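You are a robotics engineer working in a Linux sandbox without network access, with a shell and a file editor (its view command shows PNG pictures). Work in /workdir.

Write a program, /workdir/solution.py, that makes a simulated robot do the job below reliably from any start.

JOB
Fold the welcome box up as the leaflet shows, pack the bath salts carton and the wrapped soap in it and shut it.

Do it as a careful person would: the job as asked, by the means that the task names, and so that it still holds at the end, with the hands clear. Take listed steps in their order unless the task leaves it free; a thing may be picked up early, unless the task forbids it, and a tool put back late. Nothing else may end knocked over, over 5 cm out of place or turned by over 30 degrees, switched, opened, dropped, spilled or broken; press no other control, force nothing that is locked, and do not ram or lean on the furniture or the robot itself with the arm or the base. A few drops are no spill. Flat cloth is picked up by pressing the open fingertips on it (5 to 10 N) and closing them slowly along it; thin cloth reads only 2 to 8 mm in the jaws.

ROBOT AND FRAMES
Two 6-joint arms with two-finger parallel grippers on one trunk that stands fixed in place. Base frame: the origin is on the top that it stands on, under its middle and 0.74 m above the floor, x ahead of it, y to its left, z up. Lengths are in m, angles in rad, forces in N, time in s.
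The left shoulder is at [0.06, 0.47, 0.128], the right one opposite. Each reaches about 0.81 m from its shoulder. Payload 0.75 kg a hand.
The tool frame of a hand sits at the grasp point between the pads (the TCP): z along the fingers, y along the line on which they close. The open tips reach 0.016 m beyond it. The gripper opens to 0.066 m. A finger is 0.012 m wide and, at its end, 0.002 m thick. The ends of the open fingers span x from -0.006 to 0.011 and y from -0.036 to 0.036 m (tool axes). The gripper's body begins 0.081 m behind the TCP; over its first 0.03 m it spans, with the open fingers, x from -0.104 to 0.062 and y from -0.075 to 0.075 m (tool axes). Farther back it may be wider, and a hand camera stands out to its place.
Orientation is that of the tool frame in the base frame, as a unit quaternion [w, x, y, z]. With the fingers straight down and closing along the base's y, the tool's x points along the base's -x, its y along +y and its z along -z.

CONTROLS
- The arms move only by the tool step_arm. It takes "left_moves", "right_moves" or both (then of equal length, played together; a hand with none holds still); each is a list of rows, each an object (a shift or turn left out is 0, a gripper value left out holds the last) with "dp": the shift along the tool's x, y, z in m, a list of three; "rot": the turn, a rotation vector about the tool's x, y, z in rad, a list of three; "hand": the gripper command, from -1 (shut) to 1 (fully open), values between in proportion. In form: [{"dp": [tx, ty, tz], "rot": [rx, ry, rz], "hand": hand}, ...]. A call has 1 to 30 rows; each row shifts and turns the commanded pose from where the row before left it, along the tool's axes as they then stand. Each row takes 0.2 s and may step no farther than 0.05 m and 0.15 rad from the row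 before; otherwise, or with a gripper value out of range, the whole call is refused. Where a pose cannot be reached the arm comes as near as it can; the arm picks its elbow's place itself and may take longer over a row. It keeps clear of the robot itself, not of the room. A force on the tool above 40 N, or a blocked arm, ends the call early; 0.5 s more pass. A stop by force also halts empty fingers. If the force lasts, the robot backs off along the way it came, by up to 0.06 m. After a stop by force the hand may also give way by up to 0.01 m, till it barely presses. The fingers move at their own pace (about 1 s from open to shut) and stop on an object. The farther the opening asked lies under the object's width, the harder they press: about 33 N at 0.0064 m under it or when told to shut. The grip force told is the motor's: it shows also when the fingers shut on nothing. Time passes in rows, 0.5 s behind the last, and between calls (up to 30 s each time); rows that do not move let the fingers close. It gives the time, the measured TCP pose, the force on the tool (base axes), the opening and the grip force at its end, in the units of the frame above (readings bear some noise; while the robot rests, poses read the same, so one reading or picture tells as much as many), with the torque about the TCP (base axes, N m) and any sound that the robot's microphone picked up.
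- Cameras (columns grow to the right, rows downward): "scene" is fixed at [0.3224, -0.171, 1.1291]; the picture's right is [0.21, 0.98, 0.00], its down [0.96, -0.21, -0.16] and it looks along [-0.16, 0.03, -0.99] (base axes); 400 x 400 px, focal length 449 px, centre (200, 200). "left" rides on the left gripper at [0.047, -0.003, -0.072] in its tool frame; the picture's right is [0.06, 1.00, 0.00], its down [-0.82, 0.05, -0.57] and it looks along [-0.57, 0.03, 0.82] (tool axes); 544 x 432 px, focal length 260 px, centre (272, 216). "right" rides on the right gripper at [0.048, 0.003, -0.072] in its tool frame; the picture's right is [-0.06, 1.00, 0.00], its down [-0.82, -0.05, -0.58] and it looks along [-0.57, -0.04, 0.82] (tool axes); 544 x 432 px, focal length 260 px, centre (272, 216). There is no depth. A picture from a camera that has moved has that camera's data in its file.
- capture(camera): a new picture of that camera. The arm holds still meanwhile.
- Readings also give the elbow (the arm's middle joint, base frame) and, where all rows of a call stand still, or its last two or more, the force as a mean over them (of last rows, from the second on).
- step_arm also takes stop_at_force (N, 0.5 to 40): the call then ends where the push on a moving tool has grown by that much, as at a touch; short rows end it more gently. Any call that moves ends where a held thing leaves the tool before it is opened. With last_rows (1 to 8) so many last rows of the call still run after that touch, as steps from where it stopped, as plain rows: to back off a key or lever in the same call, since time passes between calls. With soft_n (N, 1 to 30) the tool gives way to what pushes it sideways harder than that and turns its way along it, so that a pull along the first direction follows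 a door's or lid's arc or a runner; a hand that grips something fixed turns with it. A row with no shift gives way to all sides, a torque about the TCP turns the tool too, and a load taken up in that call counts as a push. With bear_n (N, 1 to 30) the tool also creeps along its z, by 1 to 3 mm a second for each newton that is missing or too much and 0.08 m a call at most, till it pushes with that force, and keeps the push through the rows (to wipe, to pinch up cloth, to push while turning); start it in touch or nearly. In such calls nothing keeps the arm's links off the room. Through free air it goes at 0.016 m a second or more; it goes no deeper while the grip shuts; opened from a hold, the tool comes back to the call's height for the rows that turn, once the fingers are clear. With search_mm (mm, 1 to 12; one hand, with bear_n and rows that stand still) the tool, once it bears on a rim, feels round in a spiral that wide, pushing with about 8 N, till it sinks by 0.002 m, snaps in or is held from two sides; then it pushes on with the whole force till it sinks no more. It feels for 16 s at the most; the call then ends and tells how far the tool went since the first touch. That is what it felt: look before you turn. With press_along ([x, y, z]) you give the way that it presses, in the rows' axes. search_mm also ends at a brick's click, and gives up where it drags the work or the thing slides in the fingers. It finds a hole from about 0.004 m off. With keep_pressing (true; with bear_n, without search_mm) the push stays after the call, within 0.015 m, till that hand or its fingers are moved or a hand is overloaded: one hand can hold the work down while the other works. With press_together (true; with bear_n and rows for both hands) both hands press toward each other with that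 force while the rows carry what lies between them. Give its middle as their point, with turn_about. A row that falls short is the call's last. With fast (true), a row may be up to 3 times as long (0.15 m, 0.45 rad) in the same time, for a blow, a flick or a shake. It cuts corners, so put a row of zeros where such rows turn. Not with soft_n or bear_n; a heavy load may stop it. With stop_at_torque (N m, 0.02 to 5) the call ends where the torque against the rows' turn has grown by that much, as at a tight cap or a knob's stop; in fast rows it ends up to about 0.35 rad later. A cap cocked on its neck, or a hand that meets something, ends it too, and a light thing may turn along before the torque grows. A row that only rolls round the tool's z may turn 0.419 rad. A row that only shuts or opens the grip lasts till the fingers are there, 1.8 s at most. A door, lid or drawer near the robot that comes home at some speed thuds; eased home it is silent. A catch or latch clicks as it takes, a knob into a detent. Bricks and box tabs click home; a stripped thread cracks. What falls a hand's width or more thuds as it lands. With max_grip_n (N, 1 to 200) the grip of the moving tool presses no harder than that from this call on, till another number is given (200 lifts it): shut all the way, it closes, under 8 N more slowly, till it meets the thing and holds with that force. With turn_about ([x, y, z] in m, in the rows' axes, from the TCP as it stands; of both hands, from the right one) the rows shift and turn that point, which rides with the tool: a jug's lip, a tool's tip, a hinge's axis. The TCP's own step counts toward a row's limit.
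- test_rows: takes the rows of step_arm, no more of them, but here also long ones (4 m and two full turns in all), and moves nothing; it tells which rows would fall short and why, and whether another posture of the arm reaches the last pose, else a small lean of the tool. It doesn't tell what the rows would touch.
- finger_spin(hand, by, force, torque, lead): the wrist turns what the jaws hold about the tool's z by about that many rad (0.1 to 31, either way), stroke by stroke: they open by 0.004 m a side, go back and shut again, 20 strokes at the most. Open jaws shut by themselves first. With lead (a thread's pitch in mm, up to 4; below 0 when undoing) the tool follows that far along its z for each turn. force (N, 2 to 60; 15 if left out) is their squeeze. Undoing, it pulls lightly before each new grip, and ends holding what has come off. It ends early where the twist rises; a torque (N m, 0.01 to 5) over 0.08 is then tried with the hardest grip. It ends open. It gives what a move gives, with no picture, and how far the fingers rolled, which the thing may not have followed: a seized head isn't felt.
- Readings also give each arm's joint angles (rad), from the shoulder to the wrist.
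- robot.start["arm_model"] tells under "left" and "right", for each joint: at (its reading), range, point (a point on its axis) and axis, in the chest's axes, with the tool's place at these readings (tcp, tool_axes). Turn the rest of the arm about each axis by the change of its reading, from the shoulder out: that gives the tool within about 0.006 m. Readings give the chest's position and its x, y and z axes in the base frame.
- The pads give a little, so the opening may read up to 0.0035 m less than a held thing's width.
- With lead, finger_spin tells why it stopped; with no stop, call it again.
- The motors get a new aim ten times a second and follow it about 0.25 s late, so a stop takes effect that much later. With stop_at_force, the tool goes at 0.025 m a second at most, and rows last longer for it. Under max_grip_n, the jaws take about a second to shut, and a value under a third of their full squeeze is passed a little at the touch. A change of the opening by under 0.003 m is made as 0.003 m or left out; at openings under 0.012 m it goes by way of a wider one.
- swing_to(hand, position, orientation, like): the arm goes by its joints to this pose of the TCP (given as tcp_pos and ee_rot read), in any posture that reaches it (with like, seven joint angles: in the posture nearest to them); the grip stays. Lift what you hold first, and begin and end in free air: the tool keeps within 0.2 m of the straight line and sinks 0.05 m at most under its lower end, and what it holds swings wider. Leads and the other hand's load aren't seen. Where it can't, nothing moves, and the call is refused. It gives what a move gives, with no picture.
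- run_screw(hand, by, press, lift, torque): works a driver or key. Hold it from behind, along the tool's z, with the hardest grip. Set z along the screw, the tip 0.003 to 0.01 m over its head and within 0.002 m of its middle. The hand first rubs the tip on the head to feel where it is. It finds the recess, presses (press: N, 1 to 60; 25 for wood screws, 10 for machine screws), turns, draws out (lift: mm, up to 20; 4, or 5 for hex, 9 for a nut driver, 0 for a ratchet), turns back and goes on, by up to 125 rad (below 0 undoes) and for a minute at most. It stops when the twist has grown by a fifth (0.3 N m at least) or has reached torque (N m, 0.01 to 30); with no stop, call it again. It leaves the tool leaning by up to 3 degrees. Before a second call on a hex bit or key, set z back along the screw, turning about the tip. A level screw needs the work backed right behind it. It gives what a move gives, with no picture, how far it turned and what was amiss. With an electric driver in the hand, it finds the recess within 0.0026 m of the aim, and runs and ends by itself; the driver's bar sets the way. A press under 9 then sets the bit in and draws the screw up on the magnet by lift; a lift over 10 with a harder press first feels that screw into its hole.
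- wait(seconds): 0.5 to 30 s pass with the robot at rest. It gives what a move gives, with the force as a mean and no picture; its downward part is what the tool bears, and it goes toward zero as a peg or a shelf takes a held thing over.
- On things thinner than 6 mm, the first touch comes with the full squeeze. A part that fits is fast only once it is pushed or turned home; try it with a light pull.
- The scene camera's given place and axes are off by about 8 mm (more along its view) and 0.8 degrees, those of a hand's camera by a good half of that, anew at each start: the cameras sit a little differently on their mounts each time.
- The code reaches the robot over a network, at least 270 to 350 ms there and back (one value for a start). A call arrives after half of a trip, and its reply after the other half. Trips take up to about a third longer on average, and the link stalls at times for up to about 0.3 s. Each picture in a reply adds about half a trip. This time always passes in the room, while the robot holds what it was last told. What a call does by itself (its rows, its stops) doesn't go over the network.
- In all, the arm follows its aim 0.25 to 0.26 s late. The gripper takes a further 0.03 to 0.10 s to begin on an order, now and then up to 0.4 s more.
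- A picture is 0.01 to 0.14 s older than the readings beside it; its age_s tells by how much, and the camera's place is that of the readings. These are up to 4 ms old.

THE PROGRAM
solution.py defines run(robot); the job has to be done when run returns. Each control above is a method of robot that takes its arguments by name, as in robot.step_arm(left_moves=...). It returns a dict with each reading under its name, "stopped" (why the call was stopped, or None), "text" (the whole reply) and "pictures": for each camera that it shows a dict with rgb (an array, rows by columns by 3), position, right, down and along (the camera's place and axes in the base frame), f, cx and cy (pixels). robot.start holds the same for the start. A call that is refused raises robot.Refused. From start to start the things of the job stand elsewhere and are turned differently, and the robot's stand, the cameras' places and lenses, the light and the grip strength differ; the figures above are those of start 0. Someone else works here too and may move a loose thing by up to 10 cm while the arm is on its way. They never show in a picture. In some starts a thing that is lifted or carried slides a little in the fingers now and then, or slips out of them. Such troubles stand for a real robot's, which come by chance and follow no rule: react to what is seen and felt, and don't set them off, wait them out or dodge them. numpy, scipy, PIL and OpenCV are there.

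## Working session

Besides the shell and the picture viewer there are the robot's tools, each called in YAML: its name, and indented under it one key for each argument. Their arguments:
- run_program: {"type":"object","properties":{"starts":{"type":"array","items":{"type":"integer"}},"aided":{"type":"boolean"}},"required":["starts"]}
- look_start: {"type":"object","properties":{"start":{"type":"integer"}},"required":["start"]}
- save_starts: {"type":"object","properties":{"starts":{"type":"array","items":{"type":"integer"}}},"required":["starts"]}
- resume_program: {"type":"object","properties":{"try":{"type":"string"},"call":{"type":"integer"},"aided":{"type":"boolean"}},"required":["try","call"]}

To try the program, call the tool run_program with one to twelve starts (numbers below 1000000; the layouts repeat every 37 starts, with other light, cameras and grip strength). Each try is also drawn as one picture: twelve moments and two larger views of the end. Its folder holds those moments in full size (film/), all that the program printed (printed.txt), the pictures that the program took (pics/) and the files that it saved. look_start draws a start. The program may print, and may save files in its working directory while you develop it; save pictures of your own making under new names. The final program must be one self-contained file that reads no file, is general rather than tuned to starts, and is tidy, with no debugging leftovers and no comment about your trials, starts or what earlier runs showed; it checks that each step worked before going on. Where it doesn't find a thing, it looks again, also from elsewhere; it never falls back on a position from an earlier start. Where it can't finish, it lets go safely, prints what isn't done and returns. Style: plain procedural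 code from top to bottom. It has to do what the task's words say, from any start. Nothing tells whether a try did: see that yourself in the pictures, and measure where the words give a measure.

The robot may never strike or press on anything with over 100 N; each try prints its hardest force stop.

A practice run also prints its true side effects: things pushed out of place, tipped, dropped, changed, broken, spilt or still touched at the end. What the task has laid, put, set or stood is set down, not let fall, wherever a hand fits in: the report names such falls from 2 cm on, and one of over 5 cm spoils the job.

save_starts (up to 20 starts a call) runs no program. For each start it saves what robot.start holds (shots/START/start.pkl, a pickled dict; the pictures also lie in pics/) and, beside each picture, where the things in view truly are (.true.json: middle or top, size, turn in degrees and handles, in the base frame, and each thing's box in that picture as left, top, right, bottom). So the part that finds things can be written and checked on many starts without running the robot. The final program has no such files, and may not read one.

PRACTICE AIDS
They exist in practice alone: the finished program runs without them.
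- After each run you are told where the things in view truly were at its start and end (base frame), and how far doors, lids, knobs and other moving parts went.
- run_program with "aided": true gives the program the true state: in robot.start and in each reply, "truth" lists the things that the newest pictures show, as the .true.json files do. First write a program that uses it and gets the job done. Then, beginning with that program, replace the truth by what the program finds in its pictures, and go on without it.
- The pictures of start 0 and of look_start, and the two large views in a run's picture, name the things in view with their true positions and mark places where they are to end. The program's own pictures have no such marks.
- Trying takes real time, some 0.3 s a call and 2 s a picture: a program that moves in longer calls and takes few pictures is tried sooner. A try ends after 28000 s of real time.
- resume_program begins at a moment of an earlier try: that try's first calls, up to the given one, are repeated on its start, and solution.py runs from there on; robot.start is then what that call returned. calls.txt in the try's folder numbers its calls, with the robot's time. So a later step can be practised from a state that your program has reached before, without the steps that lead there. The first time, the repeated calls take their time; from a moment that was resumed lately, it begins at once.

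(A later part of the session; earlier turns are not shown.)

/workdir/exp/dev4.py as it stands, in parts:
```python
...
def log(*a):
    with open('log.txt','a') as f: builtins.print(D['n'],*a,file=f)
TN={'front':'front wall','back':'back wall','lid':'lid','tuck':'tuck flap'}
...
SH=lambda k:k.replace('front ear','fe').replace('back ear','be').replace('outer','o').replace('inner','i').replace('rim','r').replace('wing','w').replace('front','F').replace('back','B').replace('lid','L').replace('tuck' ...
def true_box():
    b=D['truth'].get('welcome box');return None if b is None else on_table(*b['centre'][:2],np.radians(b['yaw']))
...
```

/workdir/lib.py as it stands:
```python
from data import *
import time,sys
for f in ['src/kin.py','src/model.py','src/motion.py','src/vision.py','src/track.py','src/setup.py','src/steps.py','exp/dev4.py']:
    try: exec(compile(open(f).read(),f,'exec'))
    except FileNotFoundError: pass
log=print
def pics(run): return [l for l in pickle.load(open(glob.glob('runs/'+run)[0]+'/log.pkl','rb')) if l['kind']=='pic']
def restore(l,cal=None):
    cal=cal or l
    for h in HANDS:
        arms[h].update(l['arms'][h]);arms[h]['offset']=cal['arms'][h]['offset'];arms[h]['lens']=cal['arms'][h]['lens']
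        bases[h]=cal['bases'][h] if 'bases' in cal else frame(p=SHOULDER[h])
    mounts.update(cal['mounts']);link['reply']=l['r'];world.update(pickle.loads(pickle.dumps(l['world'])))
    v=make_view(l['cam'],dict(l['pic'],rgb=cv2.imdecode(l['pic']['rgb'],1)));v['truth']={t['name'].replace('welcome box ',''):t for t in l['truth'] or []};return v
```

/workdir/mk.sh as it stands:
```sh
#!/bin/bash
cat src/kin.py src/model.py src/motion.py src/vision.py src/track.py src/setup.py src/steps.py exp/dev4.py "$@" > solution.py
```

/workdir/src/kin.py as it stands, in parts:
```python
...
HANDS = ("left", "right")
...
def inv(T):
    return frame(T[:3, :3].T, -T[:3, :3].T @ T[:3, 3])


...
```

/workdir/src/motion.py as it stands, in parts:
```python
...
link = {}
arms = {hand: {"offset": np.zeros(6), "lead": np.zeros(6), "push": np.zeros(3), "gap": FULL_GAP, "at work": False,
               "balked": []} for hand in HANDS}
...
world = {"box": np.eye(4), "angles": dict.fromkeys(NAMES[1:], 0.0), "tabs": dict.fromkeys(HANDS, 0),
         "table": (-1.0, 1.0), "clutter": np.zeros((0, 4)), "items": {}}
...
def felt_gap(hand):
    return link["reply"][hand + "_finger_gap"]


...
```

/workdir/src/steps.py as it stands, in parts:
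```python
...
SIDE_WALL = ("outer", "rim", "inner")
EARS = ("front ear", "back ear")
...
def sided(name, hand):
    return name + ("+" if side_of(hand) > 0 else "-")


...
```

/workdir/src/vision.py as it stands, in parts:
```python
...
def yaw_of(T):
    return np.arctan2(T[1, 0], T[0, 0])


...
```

```bash
cd /workdir && cat src/motion.py
```

```text
# ---------------------------------------------------------------- what is known

class Trouble(Exception):
    """A step did not go as planned."""


class NoRoom(Trouble):
    """A step cannot be done where things now stand."""


link = {}
arms = {hand: {"offset": np.zeros(6), "lead": np.zeros(6), "push": np.zeros(3), "gap": FULL_GAP, "at work": False,
               "balked": []} for hand in HANDS}
mounts = dict.fromkeys(HANDS + ("scene",), np.eye(4))
world = {"box": np.eye(4), "angles": dict.fromkeys(NAMES[1:], 0.0), "tabs": dict.fromkeys(HANDS, 0),
         "table": (-1.0, 1.0), "clutter": np.zeros((0, 4)), "items": {}}


def other(hand):
    return HANDS[hand == "left"]


def sin(degrees):
    return np.sin(np.radians(degrees))


def cos(degrees):
    return np.cos(np.radians(degrees))


def shifted(T, x=0.0, y=0.0, z=0.0):
    return frame(p=(x, y, z)) @ T


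def drawn_back(T, distance):
    return T @ frame(p=(0, 0, -distance))


def tool_pose(place, z, x, point=TIP):
    """The tool pose with these axes that has `point` of the tool at `place`."""
    z = unit(z)
    x = unit(np.asarray(x, float) - z * (z @ x))
    R = np.c_[x, np.cross(z, x), z]
    return frame(R, np.asarray(place, float) - R @ point)


# ---------------------------------------------------------------- moving the arms

STIFFNESS = np.array([55, 210, 190, 50, 70, 9.0])
SAG = np.radians([0, 0.12, 0.1, 0.3, 0.2, 0])
FRICTION = np.radians([0.12, 0.13, 0.13, 0.2, 0.2, 0.16])


def act(control, **arguments):
    reply = link["reply"] = getattr(link["robot"], control)(**arguments)
    if "locking" in world:
        world["tabs"][world["locking"]] += reply["text"].count("click")
    return reply


def motor_joints(hand):
    return unchain(read_pose(link["reply"], hand), read_joints(link["reply"], hand))


def true_pose(hand):
    return forward(hand, motor_joints(hand) + arms[hand]["offset"])


def aim(hand):
    return forward(hand, arms[hand]["aim"])


def felt_force(hand):
    return np.array(link["reply"][hand + "_contact_force"])


def felt_gap(hand):
    return link["reply"][hand + "_finger_gap"]


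def command_for(hand, q):
    """The joint angles to ask for, so that the soft joints come to rest at q."""
    arm = arms[hand]
    arm["lead"] = np.clip(arm["lead"] + (q - arm["aim"]) / 0.002, -1, 1)
    arm["aim"] = q
    axes, places, weight = arm_statics(hand, q)
    torque = np.cross(axes, apply(forward(hand, q), TIP) - places) @ arm["push"]
    return q - arm["offset"] - SAG * weight + (FRICTION + 0.0013 * abs(weight)) * arm["lead"] + torque / STIFFNESS


def swing(hand, q):
    """Go straight through joint space: by the robot's own swing, or row by row where it declines."""
    arm = arms[hand]
    arm["push"] = np.zeros(3)
    stops = np.linspace(arm["aim"], q, int(abs(q - arm["aim"]).max() / 1.3) + 2)
    for start, end in zip(stops, stops[1:]):
        asked = command_for(hand, end)
        T = chain(asked)
        x, y, z, w = Rotation.from_matrix(T[:3, :3]).as_quat()
        try:
            act("swing_to", hand=hand, position=(SHOULDER[hand] + T[:3, 3]).tolist(), orientation=[w, x, y, z],
                like=np.insert(asked * JOINT_SIGNS[hand], 2, 0).tolist())
            arm["sent"] = T
        except link["robot"].Refused:
            arm["aim"] = start
            count = int((abs(end - start) * [16, 16, 16, 11, 11, 11]).sum()) + 2
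            move(hand, [forward(hand, p) for p in np.linspace(start, end, count)[1:]], 0.04)
        if link["reply"]["stopped"]:
            take_up_pose(hand)
            raise Trouble(link["reply"]["stopped"])


def take_up_pose(hand):
    """Go on from where the arm really is; a stop also sets the other arm's command to its reading."""
    arm = arms[hand]
    arm["aim"] = motor_joints(hand) + arm["offset"]
    arm["push"] = np.zeros(3)
    arm["sent"] = chain(command_for(hand, arm["aim"]))
    if link["reply"].get("stopped"):
        arms[other(hand)]["sent"] = read_pose(link["reply"], other(hand))


def lines(stops, step):
    """Poses in small steps from each stop to the next."""
    path = [stops[0]]
    for A, B in zip(stops, stops[1:]):
        turn, shift = rotvec(A[:3, :3].T @ B[:3, :3]), B[:3, 3] - A[:3, 3]
        count = int(max(np.linalg.norm(shift) / step, np.linalg.norm(turn) / 0.1)) + 1
        path += [frame(A[:3, :3] @ rot(turn * k / count), A[:3, 3] + shift * k / count) for k in range(1, count + 1)]
    return path


def row_to(hand, T):
    arm = arms[hand]
    D = inv(arm["sent"]) @ chain(command_for(hand, inverse(hand, T, arm["aim"])))
    shift, turn = D[:3, 3].round(4), rotvec(D[:3, :3]).round(3)
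    arm["sent"] = arm["sent"] @ frame(rot(turn), shift)
    return {"dp": shift.tolist(), "rot": turn.tolist()}


def grip_value(gap):
    return float(np.clip(2 * gap / FULL_GAP - 1, -1, 1))


def move(hand, poses, step=0.015, gap=None, push=None):
    """Lead the tool through poses, while the opening and the tip's push change evenly to new values."""
    arm = arms[hand]
    path = lines([aim(hand), *poses], step)
    pushes = np.linspace(arm["push"], arm["push"] if push is None else push, len(path))
    gaps = np.linspace(arm["gap"], arm["gap"] if gap is None else gap, len(path))
    for first in range(1, len(path), 30):
        rows = []
        for T, arm["push"], arm["gap"] in zip(path[first:first + 30], pushes[first:], gaps[first:]):
            rows.append(row_to(hand, T))
            if gap is not None:
                rows[-1]["hand"] = grip_value(arm["gap"])
        try:
            reason = act("step_arm", **{hand + "_moves": rows})["stopped"]
        except link["robot"].Refused as refusal:
            reason = str(refusal)
        if reason:
            take_up_pose(hand)
            raise Trouble(reason)
        if "out of reach" in link["reply"]["text"] or "would meet" in link["reply"]["text"]:
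            take_up_pose(hand)
            arm["balked"].append(arm["aim"])
            raise NoRoom("the %s arm falls short" % hand)


def set_gap(hand, gap):
    if gap != arms[hand]["gap"]:
        arms[hand]["gap"] = gap
        for _ in range(3):
            if not act("step_arm", **{hand + "_moves": [{"hand": grip_value(gap)}]})["stopped"]:
                return
            take_up_pose(hand)


def push_down(hand, force):
    move(hand, [aim(hand)], push=-force * EZ)


def bear(hand, force, free=None):
    """Push down with this force beyond what the hand felt when free."""
    if free is None:
        free = felt_force(hand)[2]
        push_down(hand, force)
    for _ in range(4):
        missing = force - (felt_force(hand)[2] - free)
        if missing > 1.5:
            push_down(hand, min(0.7 * missing, 5) - arms[hand]["push"][2])


def press_on(hand, T, force):
    """Feel down to a surface near the pose T and bear on it."""
    move(hand, [shifted(T, z=0.009)])
    move(hand, [shifted(T, z=0.004)], 0.002)
    free = felt_force(hand)[2]
    for _ in range(12):
        if felt_force(hand)[2] - free < 2.5:
            move(hand, [shifted(aim(hand), z=-0.001)])
    bear(hand, force, free)


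# ---------------------------------------------------------------- keeping clear

BODY = np.array([[(-112, -22, -136), (-60, 22, -95)], [(-62, -15, -135), (-20, 15, -105)],
                 [(20, -12, -92), (62, 12, -64)], [(-22, -75, -111), (22, 75, -81)],
                 [(-30, -35, -225), (30, 35, -111)]]) / 1000
FINGER = np.array([[(-7, 0, 4), (11, 6, 16)], [(-10, 0, -10), (13, 12, 4)], [(-15, 0, -28), (17, 20, -10)],
                   [(-21, 0, -50), (22, 31, -28)], [(-25, 0, -81), (25, 37, -50)]]) / 1000
CORNERS = np.array([(i, j, k) for i in (0, 1) for j in (0, 1) for k in (0, 1)])
POST = np.array([(-0.26 * max(z - 0.07, 0), 0, z, np.interp(z, (0.025, 0.1, 0.7), (0.053, 0.03, 0.05)))
                 for z in np.arange(0, 0.7, 0.025)])
FEET = np.array([(SHOULDER[hand][0] - back, SHOULDER[hand][1], z, radius)
                 for hand in HANDS for back, z, radius in ((0, 0.01, 0.105), (0.11, 0.03, 0.06), (0.16, 0.03, 0.06))])
FIXTURES = np.r_[POST, FEET]
TRUNK = np.r_[POST, [(*SHOULDER[hand][:2], 0.11, 0.1) for hand in HANDS]]


def hand_blocks(gap):
    finger = FINGER + [0, gap / 2, 0]
    return np.concatenate([BODY, finger, finger * [1, -1, 1]])


def block_corners(blocks):
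    return (blocks[:, :1] + CORNERS * (blocks[:, 1:] - blocks[:, :1])).reshape(-1, 3)


def balls(points, radius=0.0):
    return np.c_[points, np.full(len(points), radius)]


def link_balls(hand, q):
    places = arm_statics(hand, q)[1]
    return balls(np.r_[np.linspace(places[0], places[2], 7), np.linspace(places[2], places[3], 10)], 0.04)


def arm_balls(hand, q, gap):
    return np.r_[link_balls(hand, q), balls(apply(forward(hand, q), block_corners(hand_blocks(gap))), 0.005)]


def box_points(box, angles):
    frames = panel_frames(angles)
    return np.concatenate([apply(box @ frames[name], SURFACE[name]) for name in NAMES])


def item_block(name):
    return np.array([[-ITEMS[name] / 2, ITEMS[name] / 2]])


def item_balls(but=None):
    return np.concatenate([np.zeros((0, 4))] + [balls(apply(pose, block_corners(item_block(name)) * [length, 1, 1]))
                                                for name, pose in world["items"].items() if name != but for length in (1, 0.33)])


def scenery():
    return np.r_[FIXTURES, world["clutter"]]


def surroundings(hand, but=None):
    partner, items = arms[other(hand)], item_balls(but)
    outside = (abs(apply(inv(world["box"]), items[:, :3])[:, :2]) > [0.08, 0.056]).any(1)
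    return np.r_[scenery(), items[outside | (world["angles"]["back"] < 50)], arm_balls(other(hand), partner["aim"], partner["gap"])]


def block_distance(T, blocks, things):
    local = apply(inv(T), things[:, :3])
    close = np.linalg.norm(local - [0, 0, -0.1], axis=1) - things[:, 3] < 0.19
    beyond = abs(local[close, None] - blocks.mean(1)) - abs(blocks[:, 1] - blocks[:, 0]) / 2
    distance = np.linalg.norm(np.maximum(beyond, 0), axis=2) + np.minimum(beyond.max(2), 0)
    return (distance - things[close, 3:]).min(initial=0.06)


def ball_distance(a, b):
    return (cdist(a[:, :3], b[:, :3]) - a[:, 3:] - b[:, 3]).min(initial=1.0)


def clearance(hand, q, gap, things, card, handling=False):
    """The least room round the arm; while it handles something, its fingers may touch the card and the table's top."""
    T, blocks, links = forward(hand, q), hand_blocks(gap), link_balls(hand, q)
    parts = np.r_[links, balls(apply(T, block_corners(blocks)))]
    parts[len(links) + 8 * len(BODY):, 2] += 0.02 * handling
    off_table = np.max([parts[:, 2], world["table"][0] - parts[:, 0], parts[:, 0] - world["table"][1]], 0) - parts[:, 3]
    return min(off_table.min(), block_distance(T, blocks, np.r_[things, links[:7]]),
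               block_distance(T, BODY if handling else blocks, balls(card)), ball_distance(links[3:], np.r_[things, balls(card[::4])]))


def willingness(hand, q, gap):
    """From 0 to 1: how readily the robot, which judges its room to itself by the motors' readings, takes this posture."""
    as_read = shifted(chain(q - arms[hand]["offset"]), *SHOULDER[hand])
    return np.interp(block_distance(as_read, hand_blocks(gap), TRUNK), (-0.004, 0.008), (0, 1))


def joint_paths(hand, poses):
    """The joints' way along poses in either wrist posture, each with its room to the limits."""
    first = inverse(hand, poses[0])
    for start in (first, inverse(hand, poses[0], first + np.pi * np.eye(6)[3])):
        Q = [start]
        for T in poses[1:]:
            Q.append(inverse(hand, T, Q[-1]))
        Q = np.unwrap(Q, axis=0)
        wrists = [np.linalg.norm((drawn_back(T, WRIST_TO_TCP)[:3, 3] - SHOULDER[hand])[:2]) for T in poses]
        yield Q, min((Q - JOINT_RANGE[:, 0]).min(), (JOINT_RANGE[:, 1] - Q).min(), Q[:, 2].min() - 0.45,
                     abs(Q[:, 4]).min() - 0.2, 4 * (min(wrists) - 0.14))


def best_way(hand, options, cards, gap, things):
    """Of (cost, poses, label) options, the one that the arm follows most freely: its score, joint angles and label."""
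    def effort(Q):
        return 0.02 * abs(Q[0] - arms[hand]["aim"]).max() + sum(abs(Q - q).max(1).min() < 0.2 for q in arms[hand]["balked"])

    ranked = [(min(room / 0.2, 1), cost + effort(Q), Q, label)
              for cost, poses, label in options for Q, room in joint_paths(hand, poses) if room > 0]
    best = (-np.inf, None, None)
    for ease, cost, Q, label in sorted(ranked, key=lambda way: way[1] - way[0]):
        for k, q in enumerate(Q):
            if ease - cost <= best[0] or ease < 0:
                break
            ease = min(ease, clearance(hand, q, gap, things, cards[min(k, len(cards) - 1)], True) / 0.015,
                       willingness(hand, q, gap))
        if ease - cost > best[0] and ease >= 0:
            best = (ease - cost, Q, label)
    return best


def raised(q, by):
    """The posture with the wrist this much higher, and drawn in toward the shoulder."""
    T = chain(q)
    out = drawn_back(T, WRIST_TO_TCP)[:2, 3]
    inward = -unit(out) * np.clip(np.linalg.norm(out) - 0.09, 0, 1.2 * by)
    return np.r_[unchain(shifted(T, *inward, by))[:3], q[3:]]


def travel(hand, q, gap=FULL_GAP):
    """Bring the arm to joint angles q by the lowest way that keeps clear of everything."""
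    set_gap(hand, gap)
    start, things = arms[hand]["aim"], surroundings(hand)
    card = box_points(world["box"], world["angles"])
    rooms = {}

    def room(a, b):
        key = (a.tobytes(), b.tobytes())
        if key not in rooms:
            count = int((abs(b - a) * [20, 20, 20, 8, 8, 5]).max()) + 2
            rooms[key] = min(clearance(hand, p, gap, things, card) for p in np.linspace(a, b, count))
        return rooms[key]

    enough = min(0.035, room(start, start) - 0.003, room(q, q) - 0.003)
    ways = [[start, q]] + [[start, raised(start, by), raised(q, by), q] for by in (0.05, 0.1, 0.15, 0.22)]
    ways += [[start, raised(start, by), raised(REST[hand], by), raised(q, by), q] for by in (0, 0.08, 0.16)]
    best = (-np.inf, None)
    for way in ways:
        best = max(best, (min(room(a, b) for a, b in zip(way, way[1:])), way), key=lambda pair: pair[0])
        if best[0] >= enough:
            break
    if best[0] < min(0.0, enough):
        raise Trouble("no free way for the %s arm" % hand)
    for p in best[1][1:]:
        if abs(p - arms[hand]["aim"]).max() > 1e-6:
            swing(hand, p)


REST = {hand: inverse(hand, tool_pose([0.22, side * 0.26, 0.33], [0, -side * sin(22), -cos(22)], side * EY))
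        for hand, side in (("left", 1), ("right", -1))}


def rest(hand):
    travel(hand, REST[hand])
```

```bash
cd /workdir && cat st2.py; python3 st2.py '079*' 8; ls runs/079_start156/pics | sed -n '160,180p'; cat show.py
```

```text
exec(open('lib.py').read())
for d in sorted(glob.glob('runs/'+sys.argv[1]+'*')):
    lines_=open(d+'/log.txt').read().split('\n')
    stops=[int(l.split()[0]) for l in lines_ if '! [' in l and 'stopped in row' in l];clicks={int(l.split()[0]):l.count('click') for l in lines_ if '! [' in l and 'click' in l}
    L=pickle.load(open(d+'/log.pkl','rb'));steps=[(i,l) for i,l in enumerate(L) if l['kind']=='step']
    for (i,S),(j,_) in zip(steps,steps[1:]):
        if 'side wall' not in S['tag']: continue
        world.update(S['world']);bases.update(S['bases']);hand=[h for h in HANDS if sided('side wall',h)==S['tag']][0]
        M=[l for l in L[i:j] if l['kind']=='move'];B=inv(world['box'])
        def tip(l,h):
            link['reply']=l['r'];arms[h]['offset']=S['arms'][h]['offset'];return apply(B@true_pose(h),TIP)*1e3,apply(B@forward(h,l['aim'][h]),TIP)*1e3
        ks=[k for k,l in enumerate(M) if abs(tip(l,hand)[1][2]-float(sys.argv[2]))<0.3]
        if not ks: print(d[5:],S['tag'],'press',[c for n,c in clicks.items() if M and M[0]['n']<=n<=M[-1]['n']]);continue
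        k=ks[0];s=''
        for l in M[k-5:k+3]:
            t,a=tip(l,hand);s+='%s%2.0f/%2.0f/%.1f '%('*' if l['n'] in stops else 'C%d'%clicks[l['n']] if l['n'] in clicks else ' ',t[2],l['r'][hand+'_contact_force'][2],min(l['r'][hand+'_finger_gap']*1e3,9.9))
        o=other(hand)
        print(d[9:],S['tag'][-1],'2nd' if latched(o) else '1st',s,'|',*['%.0f'%np.subtract(*tip(l,o))[2] for l in M[k-3:k+8:2]])
start153 - 1st *14/-2/8.5  15/-1/9.9  17/-2/6.0  17/-2/6.0  17/-1/6.0 C2 9/12/6.3   9/ 6/6.0   6/ 1/9.9  | 2 7 8 9 10 11
start153 + 2nd  19/ 0/9.9 *18/ 0/9.9 *18/ 2/8.3  17/-1/9.7  17/-1/6.0 C2 9/14/6.3   7/ 9/6.0   7/ 1/9.9  | -2 -2 -2 -2 0 4
start156 - 1st *21/-1/9.2  20/-1/9.0  17/-0/5.7  17/-0/5.9  18/-1/5.9   7/10/6.2   5/10/6.2   3/10/6.2  | 1 6 8 8 8 9
start156 - 1st  17/-1/9.9  20/-2/9.9  21/-0/5.7  22/-0/5.7  22/ 0/5.7  11/10/6.2   9/11/6.2   6/ 9/6.2  | 3 6 7 8 8 9
start156 - 1st  17/-1/9.9  20/-1/8.4  21/ 1/5.7  21/-1/5.7  21/-0/5.7  13/10/6.2  12/10/6.2   9/12/6.2  | 4 1 2 3 3 4
start181 - 1st *20/-1/8.6  20/ 1/9.9  18/ 0/5.9  18/ 1/5.9  18/ 0/5.9 C211/16/6.2  10/ 8/5.9   7/ 1/9.9  | 3 5 6 7 8 8
start181 + 2nd *19/ 0/9.9  14/ 4/9.9 *15/ 0/8.6  15/-3/9.0  17/-0/5.9 C210/16/6.2   9/10/5.9   6/ 1/9.9  | -0 -0 -0 -0 2 6
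382_scene.png
385_right.json
385_right.png
386_scene.json
386_scene.png
409_left.json
409_left.png
410_right.json
410_right.png
411_scene.json
411_scene.png
415_left.json
415_left.png
416_scene.json
416_scene.png
476_left.json
476_left.png
477_right.json
477_right.png
478_scene.json
478_scene.png
import sys,pickle,glob,numpy as np,cv2
# show.py RUN cols scale idx...
d=sorted(glob.glob('runs/*'))[-1] if sys.argv[1]=='l' else glob.glob('runs/'+sys.argv[1]+'*')[0]
L=[l for l in pickle.load(open(d+'/log.pkl','rb')) if l['kind']=='pic']
cols=int(sys.argv[2]);sc=float(sys.argv[3]);idx=[]
for a in sys.argv[4:]:
    if ':' in a: idx+=list(range(len(L)))[slice(*[int(x) if x else None for x in a.split(':')])]
    else: idx.append(int(a))
idx=[i for i in idx if i<len(L)] or range(len(L));ims=[]
for i in idx:
    l=L[i];im=l['pic']['rgb']
    if im.ndim==1: im=cv2.imdecode(im,1)
    if l['cam']!='scene': im=im[::-1,::-1]
    c=np.zeros((432,544,3),np.uint8);c[:im.shape[0],:im.shape[1]]=(255*(im/255.)**0.75).astype(np.uint8)
    c=cv2.resize(c,None,fx=sc,fy=sc,interpolation=cv2.INTER_AREA if sc<1 else cv2.INTER_CUBIC)
    cv2.putText(c,f"{i} {l['cam'][0]} {l['tag']}",(3,14),0,0.5,(255,255,0),1);ims.append(c)
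while len(ims)%cols: ims.append(ims[0]*0)
cv2.imwrite('v/a.png',np.vstack([np.hstack(ims[r:r+cols]) for r in range(0,len(ims),cols)])[...,::-1])Traceback (most recent call last):
  File "/workdir/st2.py", line 5, in <module>
    L=pickle.load(open(d+'/log.pkl','rb'));steps=[(i,l) for i,l in enumerate(L) if l['kind']=='step']
                  ~~~~^^^^^^^^^^^^^^^^^^^
FileNotFoundError: [Errno 2] No such file or directory: 'runs/079_start184/log.pkl'
```

```bash
cd /workdir && sed -i "s|    lines_=open|    if not glob.glob(d+'/log.pkl'): continue\n    lines_=open|" st2.py && python3 st2.py '07[149]*' 8; python3 show.py 079_start156 3 0.9 77 78 79 84 85 86
```

```text
start126 + 1st *20/-1/9.9  21/-1/9.9  19/ 0/5.9  19/-1/5.9  19/-0/5.9   8/12/6.3   4/ 9/6.3   2/13/5.9  | 3 6 6 7 7 7
071_start126 side wall+ press [2]
start126 - 2nd  17/ 0/9.9  18/ 0/9.9 *21/-0/9.2  17/ 1/9.2  14/ 0/5.9 C2 7/10/6.3   6/ 8/5.9   4/ 6/9.9  | -2 -2 -2 -2 -1 8
start130 + 1st  12/ 4/9.9  12/-1/9.7  14/ 0/6.0  15/-0/6.0  15/ 0/6.0 C2 9/16/6.1   8/10/5.8   4/ 0/9.9  | 3 8 9 8 8 8
start130 - 2nd *19/ 1/9.9  13/ 2/9.9 *14/-0/9.9  14/-2/9.9  15/ 0/5.7 C210/15/6.1   9/ 9/5.8   4/ 0/9.9  | 0 0 0 0 -0 7
start144 - 1st  17/-1/9.9  20/-1/9.2  20/ 0/5.9  21/-1/5.9  21/-0/5.9  14/11/6.3  12/12/6.3   7/10/6.3  | 2 0 1 2 3 3
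071_start144 side wall- press [2]
start144 + 2nd  17/ 1/9.9  18/-0/9.9 *20/ 0/9.6  17/ 0/9.9  17/ 0/5.9 C2 8/12/6.3   7/10/5.9   4/ 4/9.9  | 1 1 1 1 2 7
start145 + 1st  10/ 2/9.9  13/-0/9.9  14/-0/5.6  14/ 0/5.9  14/ 0/5.9 C210/16/6.1   9/10/5.9   9/ 1/9.9  | 3 8 8 8 8 8
start145 - 2nd *18/-0/9.9  18/ 3/9.9 *18/ 0/9.9  18/-1/9.9  18/ 3/5.9 C211/17/6.1  10/11/5.8   4/ 1/9.9  | -1 -1 -1 -1 0 8
start146 - 1st *20/-0/9.4  20/-1/9.4  18/ 1/6.2  18/ 0/5.9  18/-0/5.9 C2 8/ 9/6.2   6/ 7/6.2   3/ 0/9.9  | 1 6 7 8 9 9
start146 + 2nd  18/ 0/9.9  20/-1/9.9 *21/-1/9.9  20/ 0/9.7  19/ 0/5.9 C2 7/10/6.2   6/ 8/6.2   6/ 1/9.9  | 0 0 0 0 3 6
start147 - 1st  14/ 2/9.9  16/-1/9.9  16/-2/5.5  17/-1/6.1  17/-0/6.1 C2 7/11/6.3   6/ 7/5.9   6/-0/9.9  | 3 5 7 7 8 9
start147 + 2nd *19/ 0/9.9  20/-0/9.9 *19/-0/9.9  18/ 0/9.9  18/-0/5.9 C2 9/12/6.3   8/ 8/5.9   5/-0/9.9  | -2 -2 -2 -2 -0 5
start148 + 1st  18/-1/9.9  21/-2/9.9  21/ 0/5.9  22/-0/5.9  22/-0/5.9  14/10/6.3  10/10/5.9   7/ 9/6.3  | 3 -2 -1 -1 -1 -1
071_start148 side wall+ press [2]
start148 - 2nd  17/ 0/9.9  18/-2/9.9 *20/-1/9.6  20/-1/9.6  18/ 1/5.9 C2 6/ 9/6.3   5/ 7/5.9   5/-0/9.9  | 0 0 0 0 2 7
start149 - 1st *15/-1/9.9  16/-1/9.9  17/ 1/6.1  17/ 1/6.1  17/ 1/6.1 C2 9/10/6.5   8/ 6/6.1   5/ 1/9.9  | 3 5 6 7 8 8
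start149 + 2nd  17/ 0/9.9  17/-0/9.9 *20/-0/7.6  19/-0/9.4  18/ 1/6.1 C2 8/11/6.5   6/ 8/6.1   4/ 1/9.9  | -1 -1 -1 -1 1 7
start151 - 1st  17/ 0/9.9  15/-1/9.9  16/ 0/6.0  16/-0/6.0  16/ 0/6.0 C2 9/14/6.3   8/ 7/6.0   5/ 1/9.9  | 2 6 8 8 9 9
start151 + 2nd  18/-0/9.9  19/-0/9.9 *21/ 0/9.9  18/ 0/9.9  18/ 1/5.7 C2 9/14/6.3   8/ 8/6.0   5/-0/9.9  | -1 -1 -1 -1 2 7
start160 + 1st *21/ 0/9.9  16/-0/9.9  16/-0/6.4  17/ 1/6.0  17/-0/6.0   5/ 6/6.4   3/ 8/6.0   2/14/6.4  | 2 8 9 9 8 8
start160 - 2nd  19/ 1/9.9  19/-0/9.9 *21/-1/9.9  21/-0/9.6  19/ 1/6.0 C2 6/ 8/6.4   3/ 6/6.4   3/-0/9.9  | -2 -2 -2 -2 -0 10
start165 + 1st  11/ 1/9.9  12/-2/9.7  13/-0/5.7  13/ 0/5.7  14/ 0/5.7   8/13/6.2 C2 6/13/6.3   4/ 8/5.9  | 3 7 8 8 8 8
start165 - 2nd *19/-1/9.9  15/ 2/9.9 *14/ 0/9.9  14/-1/9.2  15/ 1/5.7 C2 9/13/6.2   8/10/5.9   3/ 4/9.9  | -1 -1 -1 -1 0 7
start178 - 1st *20/-0/8.4  20/ 0/9.9  18/ 0/6.1  18/-0/6.1  18/ 0/6.1   8/12/6.5   6/12/6.1   4/11/6.1  | 2 7 8 9 9 10
start178 + 2nd  18/ 0/9.9 *18/ 0/9.9  14/-0/9.9  15/-2/9.1  16/ 0/6.1 C2 8/12/6.1   7/ 8/6.1   4/-0/9.9  | -1 -0 -1 -0 -0 6
start179 - 1st  11/ 1/9.9  14/-2/9.9  16/ 0/6.1  16/ 0/6.1  16/-0/6.1 C2 7/ 7/6.3   5/ 6/6.1   3/ 1/9.9  | 1 5 6 7 8 8
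start179 + 2nd  18/ 0/9.9 *18/-1/9.9  12/ 1/9.9  15/-0/9.9  17/-1/5.6 C2 6/ 8/6.5   3/ 7/6.3   2/ 3/9.9  | -1 -1 -1 -1 1 7
start153 - 1st *14/-2/8.5  15/-1/9.9  17/-2/6.0  17/-2/6.0  17/-1/6.0 C2 9/12/6.3   9/ 6/6.0   6/ 1/9.9  | 2 7 8 9 10 11
start153 + 2nd  19/ 0/9.9 *18/ 0/9.9 *18/ 2/8.3  17/-1/9.7  17/-1/6.0 C2 9/14/6.3   7/ 9/6.0   7/ 1/9.9  | -2 -2 -2 -2 0 4
start156 - 1st *21/-1/9.2  20/-1/9.0  17/-0/5.7  17/-0/5.9  18/-1/5.9   7/10/6.2   5/10/6.2   3/10/6.2  | 1 6 8 8 8 9
start156 - 1st  17/-1/9.9  20/-2/9.9  21/-0/5.7  22/-0/5.7  22/ 0/5.7  11/10/6.2   9/11/6.2   6/ 9/6.2  | 3 6 7 8 8 9
start156 - 1st  17/-1/9.9  20/-1/8.4  21/ 1/5.7  21/-1/5.7  21/-0/5.7  13/10/6.2  12/10/6.2   9/12/6.2  | 4 1 2 3 3 4
start181 - 1st *20/-1/8.6  20/ 1/9.9  18/ 0/5.9  18/ 1/5.9  18/ 0/5.9 C211/16/6.2  10/ 8/5.9   7/ 1/9.9  | 3 5 6 7 8 8
start181 + 2nd *19/ 0/9.9  14/ 4/9.9 *15/ 0/8.6  15/-3/9.0  17/-0/5.9 C210/16/6.2   9/10/5.9   6/ 1/9.9  | -0 -0 -0 -0 2 6
start196 - 1st  18/ 1/9.9  16/-1/9.9  17/ 0/5.9  17/ 0/5.9  17/ 0/5.9 C2 9/14/6.2   8/10/5.7   8/ 0/9.9  | -0 5 7 7 8 8
start196 + 2nd *18/ 0/9.9  18/-1/9.9 *17/ 3/8.1  17/-0/9.9  17/ 1/5.5 C2 9/14/5.9   8/10/5.7   8/ 1/9.9  | -1 -1 -1 -0 -0 7
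start203 - 1st *19/ 0/9.9  20/ 0/9.9  18/ 2/6.0  18/ 0/6.0  18/-1/6.0   8/14/6.1   6/14/6.3   4/14/6.3  | 2 6 7 8 8 9
079_start203 side wall- press [2]
start203 + 2nd  17/ 0/9.9  19/-2/9.9 *20/ 0/9.9  20/-1/9.9  20/ 5/6.0 C210/15/6.3   9/11/6.0   9/-0/9.9  | -1 -1 -1 -1 1 8
start206 - 1st *17/-0/9.9  18/ 0/9.9  18/ 1/6.0  18/-1/6.0  18/ 1/6.0 C2 9/11/6.3   8/ 8/6.0   8/ 0/9.9  | 3 5 6 7 8 9
start206 + 2nd  17/-0/9.9  17/-1/9.9 *19/ 0/9.9  20/-1/9.9  19/ 1/6.0 C210/15/6.3   9/ 9/5.7   6/ 1/9.9  | -0 -0 -0 -0 0 5
start207 - 1st *13/-1/9.7  15/-1/9.5  17/-2/6.2  17/-1/5.9  17/-2/5.9   9/11/6.2 C2 7/13/6.2   7/11/5.9  | 0 4 6 7 7 8
start207 + 2nd  19/ 3/9.9  19/-0/9.9 *20/-0/9.9  20/-0/9.9  20/ 1/6.2 C2 9/11/6.2   8/ 7/5.9   5/-1/9.9  | -2 -2 -2 -2 -1 7
start209 - 1st  19/-1/9.9  20/-2/9.9  21/-1/5.9  22/-1/5.9  22/-2/5.9  11/10/6.2   9/ 9/6.2   8/12/6.2  | 1 0 2 3 3 4
079_start209 side wall- press [2]
start209 + 2nd *20/-0/9.9  17/ 7/9.9 *16/-0/9.9  17/ 0/9.9  17/ 0/5.9 C2 7/10/6.2   7/ 6/5.9   3/ 1/9.9  | -2 -2 -2 -2 -1 7
start211 - 1st *20/-1/8.7  19/ 0/9.9  19/ 2/6.1  19/-1/6.1  19/ 0/6.1   8/10/6.3   6/11/6.3   5/10/6.3  | 3 7 8 9 9 10
079_start211 side wall- press [2]
start211 + 2nd *18/-0/9.9  18/ 1/9.9 *16/ 1/9.9  16/-0/9.9  17/-0/6.3 C2 8/11/6.3   7/ 9/6.1   5/ 1/9.9  | -1 -1 -1 -1 2 9
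start217 - 1st *19/-2/9.4  19/-1/9.4  17/-0/5.9  17/-0/5.9  17/ 0/5.9   9/12/6.2   7/12/6.2   5/11/6.2  | 3 6 7 8 8 9
079_start217 side wall- press [2]
start217 + 2nd  17/ 0/9.9  19/-0/9.9 *20/-1/7.8  19/-0/9.4  19/ 2/5.9 C2 8/13/6.2   7/10/6.2   7/ 1/9.9  | 0 1 1 1 0 6
start224 - 1st *15/-1/9.7  15/-1/9.7  16/ 0/5.9  16/ 0/5.9  16/-0/5.9 C2 9/14/5.7   9/ 9/5.7   6/ 1/9.9  | 0 3 5 6 7 7
start224 + 2nd *19/ 0/9.9  17/ 8/9.9 *16/ 1/9.9  16/-1/9.9  18/ 1/5.9 C211/18/6.2  10/10/5.7   8/ 0/9.9  | -1 -1 -1 -1 -0 5
```

View /workdir/v/a.png

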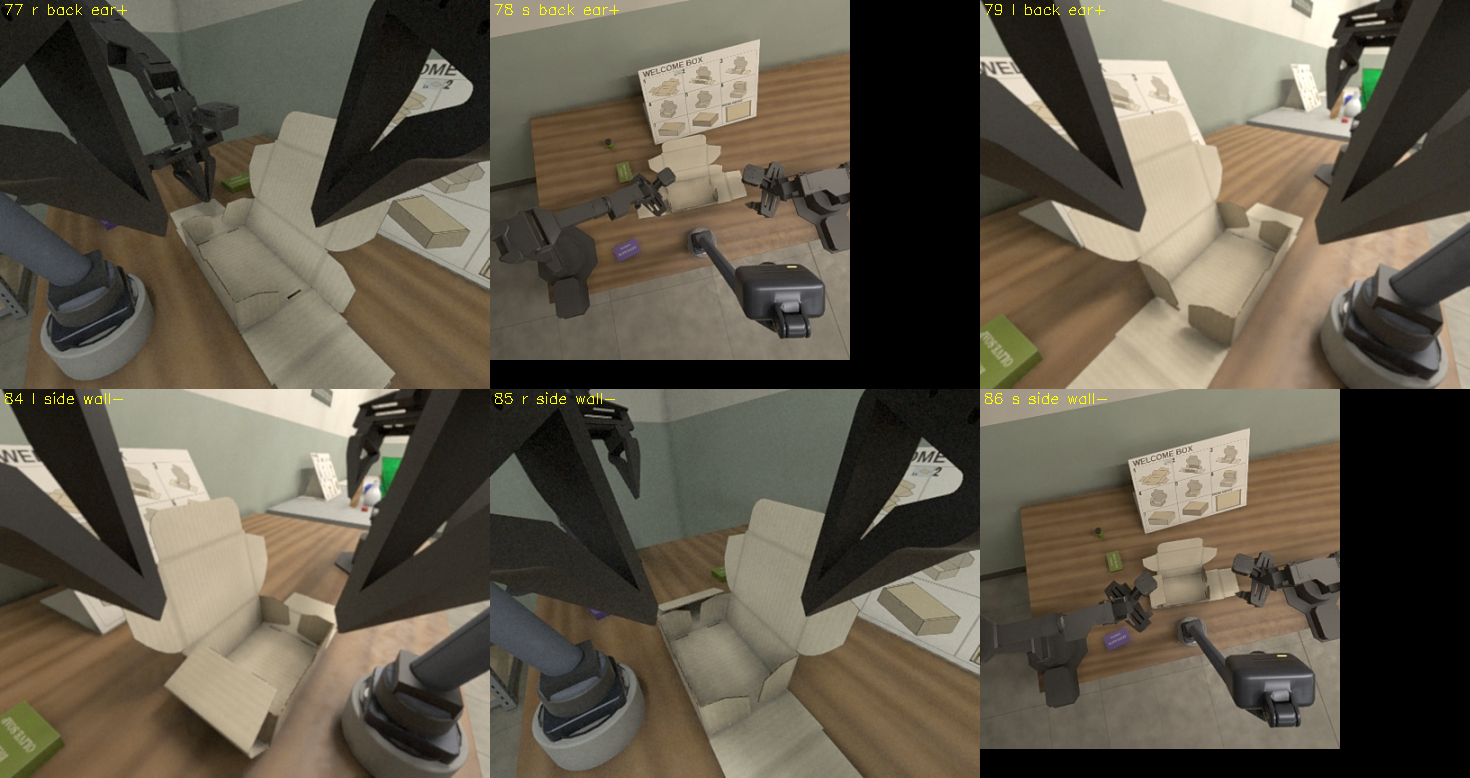

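```bash
cd /workdir && cat exp/h2.py; cat exp/dev4.py; cat rs.py; cat src/model.py; python3 rs.py 079_start156 12
```

```text
def peek(tag,keys,cams=('left','right','scene')):
    D['tag']=tag;n=D['n']
    for c in cams: link['robot'].capture(camera=c)
    B=true_box();E=inv(world['box'])@D['OFF']@B
    log('   ',tag,*['%s=%.0f'%(SH(k),D['truth'][TN[k]]['now']) for k in keys if TN[k] in D['truth'] and D['truth'][TN[k]]['n']>n],'gap',*['%.1f/%.0f'%(felt_gap(h)*1000,link['reply'][h+'_grasp_force']) for h in HANDS],'box(%.0f,%.0f,%.0f)'%(*E[:2,3]*1000,np.degrees(yaw_of(E))),'p%d'%D['pics'])
_wc=work_card
def work_card(hand,way):
    for k,w in enumerate(way):
        _wc(hand,[w])
        if not all(map(latched,HANDS)) and len(way)==8: peek('row%d'%k,[sided(n,hand) for n in SIDE_WALL+EARS]+['front','back'],HANDS)
STOP=lambda s,tries:tries[s[0]]>=1


# ================= dev harness
import builtins,pickle,time,traceback,sys
np.set_printoptions(precision=3,suppress=True,linewidth=200,legacy='1.25')
LOG=[];D={'n':0,'truth':{},'pics':0}
def log(*a):
    with open('log.txt','a') as f: builtins.print(D['n'],*a,file=f)
TN={'front':'front wall','back':'back wall','lid':'lid','tuck':'tuck flap'}
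for s_,n_ in (('+','right'),('-','left')):
    TN.update({'front ear'+s_:n_+' front ear','back ear'+s_:n_+' back ear','wing'+s_:n_+' lid wing','outer'+s_:n_+' outer wall','rim'+s_:n_+' wall top','inner'+s_:n_+' inner wall'})
def note(r):
    for t in r.get('truth',[]) or []: D['truth'][t['name'].replace('welcome box ','')]=dict(t,n=D['n'])
def snapshot(): return pickle.loads(pickle.dumps({'world':world,'arms':arms,'mounts':mounts,'bases':bases}))
class Proxy:
    def __init__(s,robot): s.r=robot;s.Refused=robot.Refused;s.start=robot.start;note(robot.start)
    def __getattr__(s,name):
        def call(**kw):
            try: r=getattr(s.r,name)(**kw)
            except s.Refused as e: D['n']+=1;log('REFUSED',name,str(e)[:100]);raise
            D['n']+=1
            if name=='capture':
                note(r);cam=kw['camera'];pic=r['pictures'][cam];D['pics']+=1
                LOG.append({'kind':'pic','tag':D.get('tag',''),'n':D['n'],'cam':cam,'pic':dict(pic,rgb=cv2.imencode('.jpg',pic['rgb'],[1,96,cv2.IMWRITE_JPEG_SAMPLING_FACTOR,cv2.IMWRITE_JPEG_SAMPLING_FACTOR_444])[1].ravel()),'truth':r.get('truth'),'r':{k:v for k,v in link['reply'].items() if k not in('pictures','truth')},**snapshot()})
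            else:
                extra=[l for l in r['text'].split('\n') if not l.startswith(('left_','right_','chest','time','left joints','right joints','stops so far'))]
                if extra: log('  !',[e[:90] for e in extra])
                for h in HANDS:
                    if (h+'_moves' in kw or kw.get('hand')==h) and np.linalg.norm(np.array(r[h+'_contact_force'])+arms[h]['push'])>14: log('  FORCE',h,r[h+'_contact_force'])
                LOG.append({'kind':'move','n':D['n'],'name':name,'r':{k:v for k,v in r.items() if k not in('pictures','truth','text')},'aim':{h:arms[h].get('aim') for h in HANDS}})
            return r
        return call
def where(): return ' '.join(f.name for f in traceback.extract_tb(sys.exc_info()[2]))+' '+repr(sys.exc_info()[1])
SH=lambda k:k.replace('front ear','fe').replace('back ear','be').replace('outer','o').replace('inner','i').replace('rim','r').replace('wing','w').replace('front','F').replace('back','B').replace('lid','L').replace('tuck','T')
def true_box():
    b=D['truth'].get('welcome box');return None if b is None else on_table(*b['centre'][:2],np.radians(b['yaw']))
def report(views,worked=()):
    B=true_box();a=world['angles'];s='  look %.2f (%.0f,%.0f,%.0f)'%(agreement(views),*world['box'][:2,3]*1000,np.degrees(yaw_of(world['box'])))
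    if B is not None and 'OFF' in D:
        E=inv(D['OFF']@B)@world['box'];s+=' err(%.0f,%.0f,%.0f)'%(*E[:2,3]*1000,np.degrees(yaw_of(E)))
    for k in NAMES[1:]:
        t=D['truth'].get(TN[k]);fresh=t is not None and t['n']>=D['n']-3
        if k in worked or abs(a[k]-D.get('last',{}).get(k,0))>4 or fresh and abs(t['now']-a[k])>4: s+=' %s=%.0f'%(SH(k),a[k])+('/%.0f'%t['now'] if fresh else '')
    D['last']=dict(a);log(s)
STOP=lambda s,tries:tries[s[0]]>=(12 if "up" in s[0] else 5)
STATE=None
def instrument():
    global look,next_step,print,get_ready
    _look=look;_next=next_step;_ready=get_ready
    def look(worked=(),*a,**k):
        v=_look(worked,*a,**k);report(v,worked);return v
    def next_step(tries):
        LOG.append({'kind':'step','n':D['n'],'tries':dict(tries),'wood':dict(wood_tones),'OFF':D.get('OFF'),**snapshot()})
        s=_next(tries);D['tag']=s[0] if s else 'end';LOG[-1]['tag']=D['tag']
        log('#%d'%(sum(l['kind']=='step' for l in LOG)-1),D['tag'],*[x for x in (s or [])[3:] if isinstance(x,str)],'t=%.0f cpu=%.0f p%d'%(link['reply']['time'],time.process_time(),D['pics']))
        if s and (STOP(s,tries)): raise KeyboardInterrupt
        return s
    def print(*a): builtins.print(*a);log('  PRINT',*a,where()[:-len(repr(sys.exc_info()[1]))] if sys.exc_info()[0] else '')
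    def get_ready():
        _ready();B=true_box()
        if B is not None: D['OFF']=world['box']@inv(B)
        log('ready',flat_pose(world['box']),'edge %.3f'%world['edge'],{k[0]:flat_pose(v) for k,v in world['items'].items()})
def run(robot):
    open('log.txt','w').close();robot=Proxy(robot);instrument()
    try:
        if STATE:
            import base64,zlib
            S=pickle.loads(zlib.decompress(base64.b64decode(STATE)));link.update(robot=robot,reply=robot.start);D['n']=S['n']
            if S['OFF'] is not None: D['OFF']=S['OFF']
            world.update(S['world']);mounts.update(S['mounts']);bases.update(S['bases']);wood_tones.update(S['wood'])
            for h in HANDS: arms[h].update(S['arms'][h])
            act('wait',seconds=0.5)
            main(Counter(S['tries']))
        else:
            raise_arms(robot);get_ready();main(Counter())
    except KeyboardInterrupt: log('stopped')
    except Exception: log(traceback.format_exc()[-700:])
    finally: pickle.dump(LOG,open('log.pkl','wb'))
def main(tries): do_job(tries)
# rs.py RUNGLOB step -> exp/state.py ; prints the call to resume at
import sys,pickle,glob,zlib,base64
d=glob.glob('runs/'+sys.argv[1]+'*')[0];L=[l for l in pickle.load(open(d+'/log.pkl','rb')) if l['kind']=='step'];S=L[int(sys.argv[2])]
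open('exp/state.py','w').write('\nSTATE=%r\n'%base64.b64encode(zlib.compress(pickle.dumps(S))));print(d,S['tag'],'call',S['n'])


# ---------------------------------------------------------------- the box
# Box frame: origin under the middle of the floor, x along its length, y toward the lid, z up.

CARD = 0.0016
SALTS, SOAP = "bath salts carton", "wrapped soap"
ITEMS = {SALTS: np.array([0.085, 0.05, 0.017]), SOAP: np.array([0.075, 0.048, 0.018])}


def make_panels():
    """Each panel: name, parent, a point and the axis of its crease, its outline on the flat blank."""
    def mirrored(half):
        return half + [(-x, y) for x, y in half[::-1]]
    notch = [(10.5 * np.sin(a), -112.8 + 10.5 * np.cos(a)) for a in np.radians([12, 38, 64, 90])]
    corner = [(52 + 22 * np.cos(a), 252 + 22 * np.sin(a)) for a in np.radians([0, 22, 45, 68, 90])]
    ear = [(83.3, 58.2), (131.5, 58.2), (135.4, 62.2), (135.4, 95.7), (110.3, 109.9), (83.3, 111.5)]
    wing = [(77.5, 115.4), (85, 116.8), (95, 121.4), (105, 130.3), (115, 143.5), (126.7, 162), (126.7, 201.3),
            (77.5, 218.2)]
    table = [("floor", None, (0, 0), EX, mirrored([(85.7, -56), (85.7, 56)])),
             ("front", "floor", (0, -56), -EX, mirrored(notch + [(83.3, -112.8), (83.3, -56)])),
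             ("back", "floor", (0, 56), EX, mirrored([(83.3, 56), (83.3, 112.8)])),
             ("lid", "back", (0, 112.8), EX, mirrored([(77.5, 112.8), (77.5, 222.6)])),
             ("tuck", "lid", (0, 222.6), EX, mirrored([(74, 222.6)] + corner))]
    for s, side in ((1, "+"), (-1, "-")):
        for name, parent, x, outline in (
                ("front ear", "front", 83.3, [(x, -y) for x, y in ear[::-1]]),
                ("back ear", "back", 83.3, ear),
                ("wing", "lid", 77.5, wing),
                ("outer", "floor", 85.7, [(85.7, -56.8), (142.8, -56.8), (142.8, 56.8), (85.7, 56.8)]),
                ("rim", "outer" + side, 142.8, [(142.8, -54), (147.6, -54), (147.6, 54), (142.8, 54)]),
                ("inner", "rim" + side, 147.6, [(147.6, -53.5), (203.3, -51), (203.3, 51), (147.6, 53.5)])):
            table.append((name + side, parent, (s * x, 0), -s * EY, [(s * x, y) for x, y in outline[::s]]))
    return {name: {"parent": parent, "pivot": np.array([x / 1000, y / 1000, CARD / 2]), "axis": axis,
                   "outline": np.array(outline) / 1000} for name, parent, (x, y), axis, outline in table}


def inside(outline, points):
    a, b = outline, np.roll(outline, -1, 0)
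    x, y = points[:, :1], points[:, 1:2]
    crossed = (a[:, 1] > y) != (b[:, 1] > y)
    at = a[:, 0] + (y - a[:, 1]) * (b[:, 0] - a[:, 0]) / (b[:, 1] - a[:, 1] + 1e-12)
    return (crossed & (x < at)).sum(1) % 2 == 1


def make_edges():
    """Points along the panels' outlines and the floor's slots: panel, place, direction, cut or creased."""
    loops = [(k, panel["outline"]) for k, panel in enumerate(PANELS.values())]
    slot = np.array([(-1.8, -12), (-1.8, 12), (1.8, 12), (1.8, -12)])
    slots = [(0, (slot + (x, y)) / 1000) for x in (-81.3, 81.3) for y in (-29.7, 29.7)]
    rows = []
    for k, outline in loops + slots:
        for a, b in zip(outline, np.roll(outline, -1, 0)):
            count = max(1, round(np.linalg.norm(b - a) / 0.004))
            rows += [(k, *(a + (b - a) * (i + 0.5) / count), CARD / 2, *unit(b - a), 0) for i in range(count)]
    rows = np.array(rows)
    panel, place, along = rows[:, 0].astype(int), rows[:, 1:4], rows[:, 4:]
    beyond = place + 0.0004 * np.cross(along, EZ)
    creased = np.any([inside(outline, beyond) & (panel != k) for k, outline in loops], 0)
    return {"panel": panel, "place": place, "along": along, "creased": creased}


def make_surface(name):
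    grid = np.mgrid[-0.21:0.21:0.014, -0.119:0.28:0.014].reshape(2, -1).T
    grid = grid[inside(PANELS[name]["outline"], grid)]
    return np.r_[np.c_[grid, np.full(len(grid), CARD / 2)], EDGES["place"][EDGES["panel"] == NAMES.index(name)][::2]]


PANELS = make_panels()
NAMES = list(PANELS)
EDGES = make_edges()
SURFACE = {name: make_surface(name) for name in NAMES}


def panel_frames(angles):
    """Where each panel is carried from its place on the flat blank, for fold angles in degrees."""
    frames = {"floor": np.eye(4)}
    for name in NAMES[1:]:
        panel = PANELS[name]
        frames[name] = frames[panel["parent"]] @ turn_about(panel["pivot"], panel["axis"], np.radians(angles.get(name, 0)))
    return frames
runs/079_start156 side wall- call 373
```

```bash
cd /workdir && cp -r src old/src_ctx11a && cat > exp/h6.py <<'EOF'

def peek(tag,keys=None,cams=('left','right')):
    hand=world['locking'];keys=[sided(n,hand) for n in SIDE_WALL+EARS]+['front','back']
    D['tag']=tag;n=D['n']
    for c in cams: link['robot'].capture(camera=c)
    B=true_box();E=inv(world['box'])@D['OFF']@B
    log('   ',tag,*['%s=%.1f'%(SH(k),D['truth'][TN[k]]['now']) for k in keys if TN[k] in D['truth'] and D['truth'][TN[k]]['n']>n],'gap',*['%.1f/%.0f'%(felt_gap(h)*1000,link['reply'][h+'_grasp_force']) for h in HANDS],'box(%.0f,%.0f,%.0f)'%(*E[:2,3]*1000,np.degrees(yaw_of(E))),'p%d'%D['pics'])
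_wc=work_card;_lg=let_go;_pc=press_till_click
def work_card(hand,way):
    for k,w in enumerate(way):
        _wc(hand,[w])
        if not all(map(latched,HANDS)) and len(way)==8 and k in (1,4,5,6,7): peek('row%d'%k)
def let_go(hand):
    was=arms[hand]['at work'] and 'holds' in arms[hand]
    _lg(hand)
    if was: peek('let go')
def press_till_click(hand,most):
    peek('slid');_pc(hand,most);peek('pressed')
STOP=lambda s,tries:tries[s[0]]>=1 or D.setdefault('first',s[0])!=s[0]
EOF
./mk.sh exp/state.py exp/h6.py
```

```text
(no output)
```

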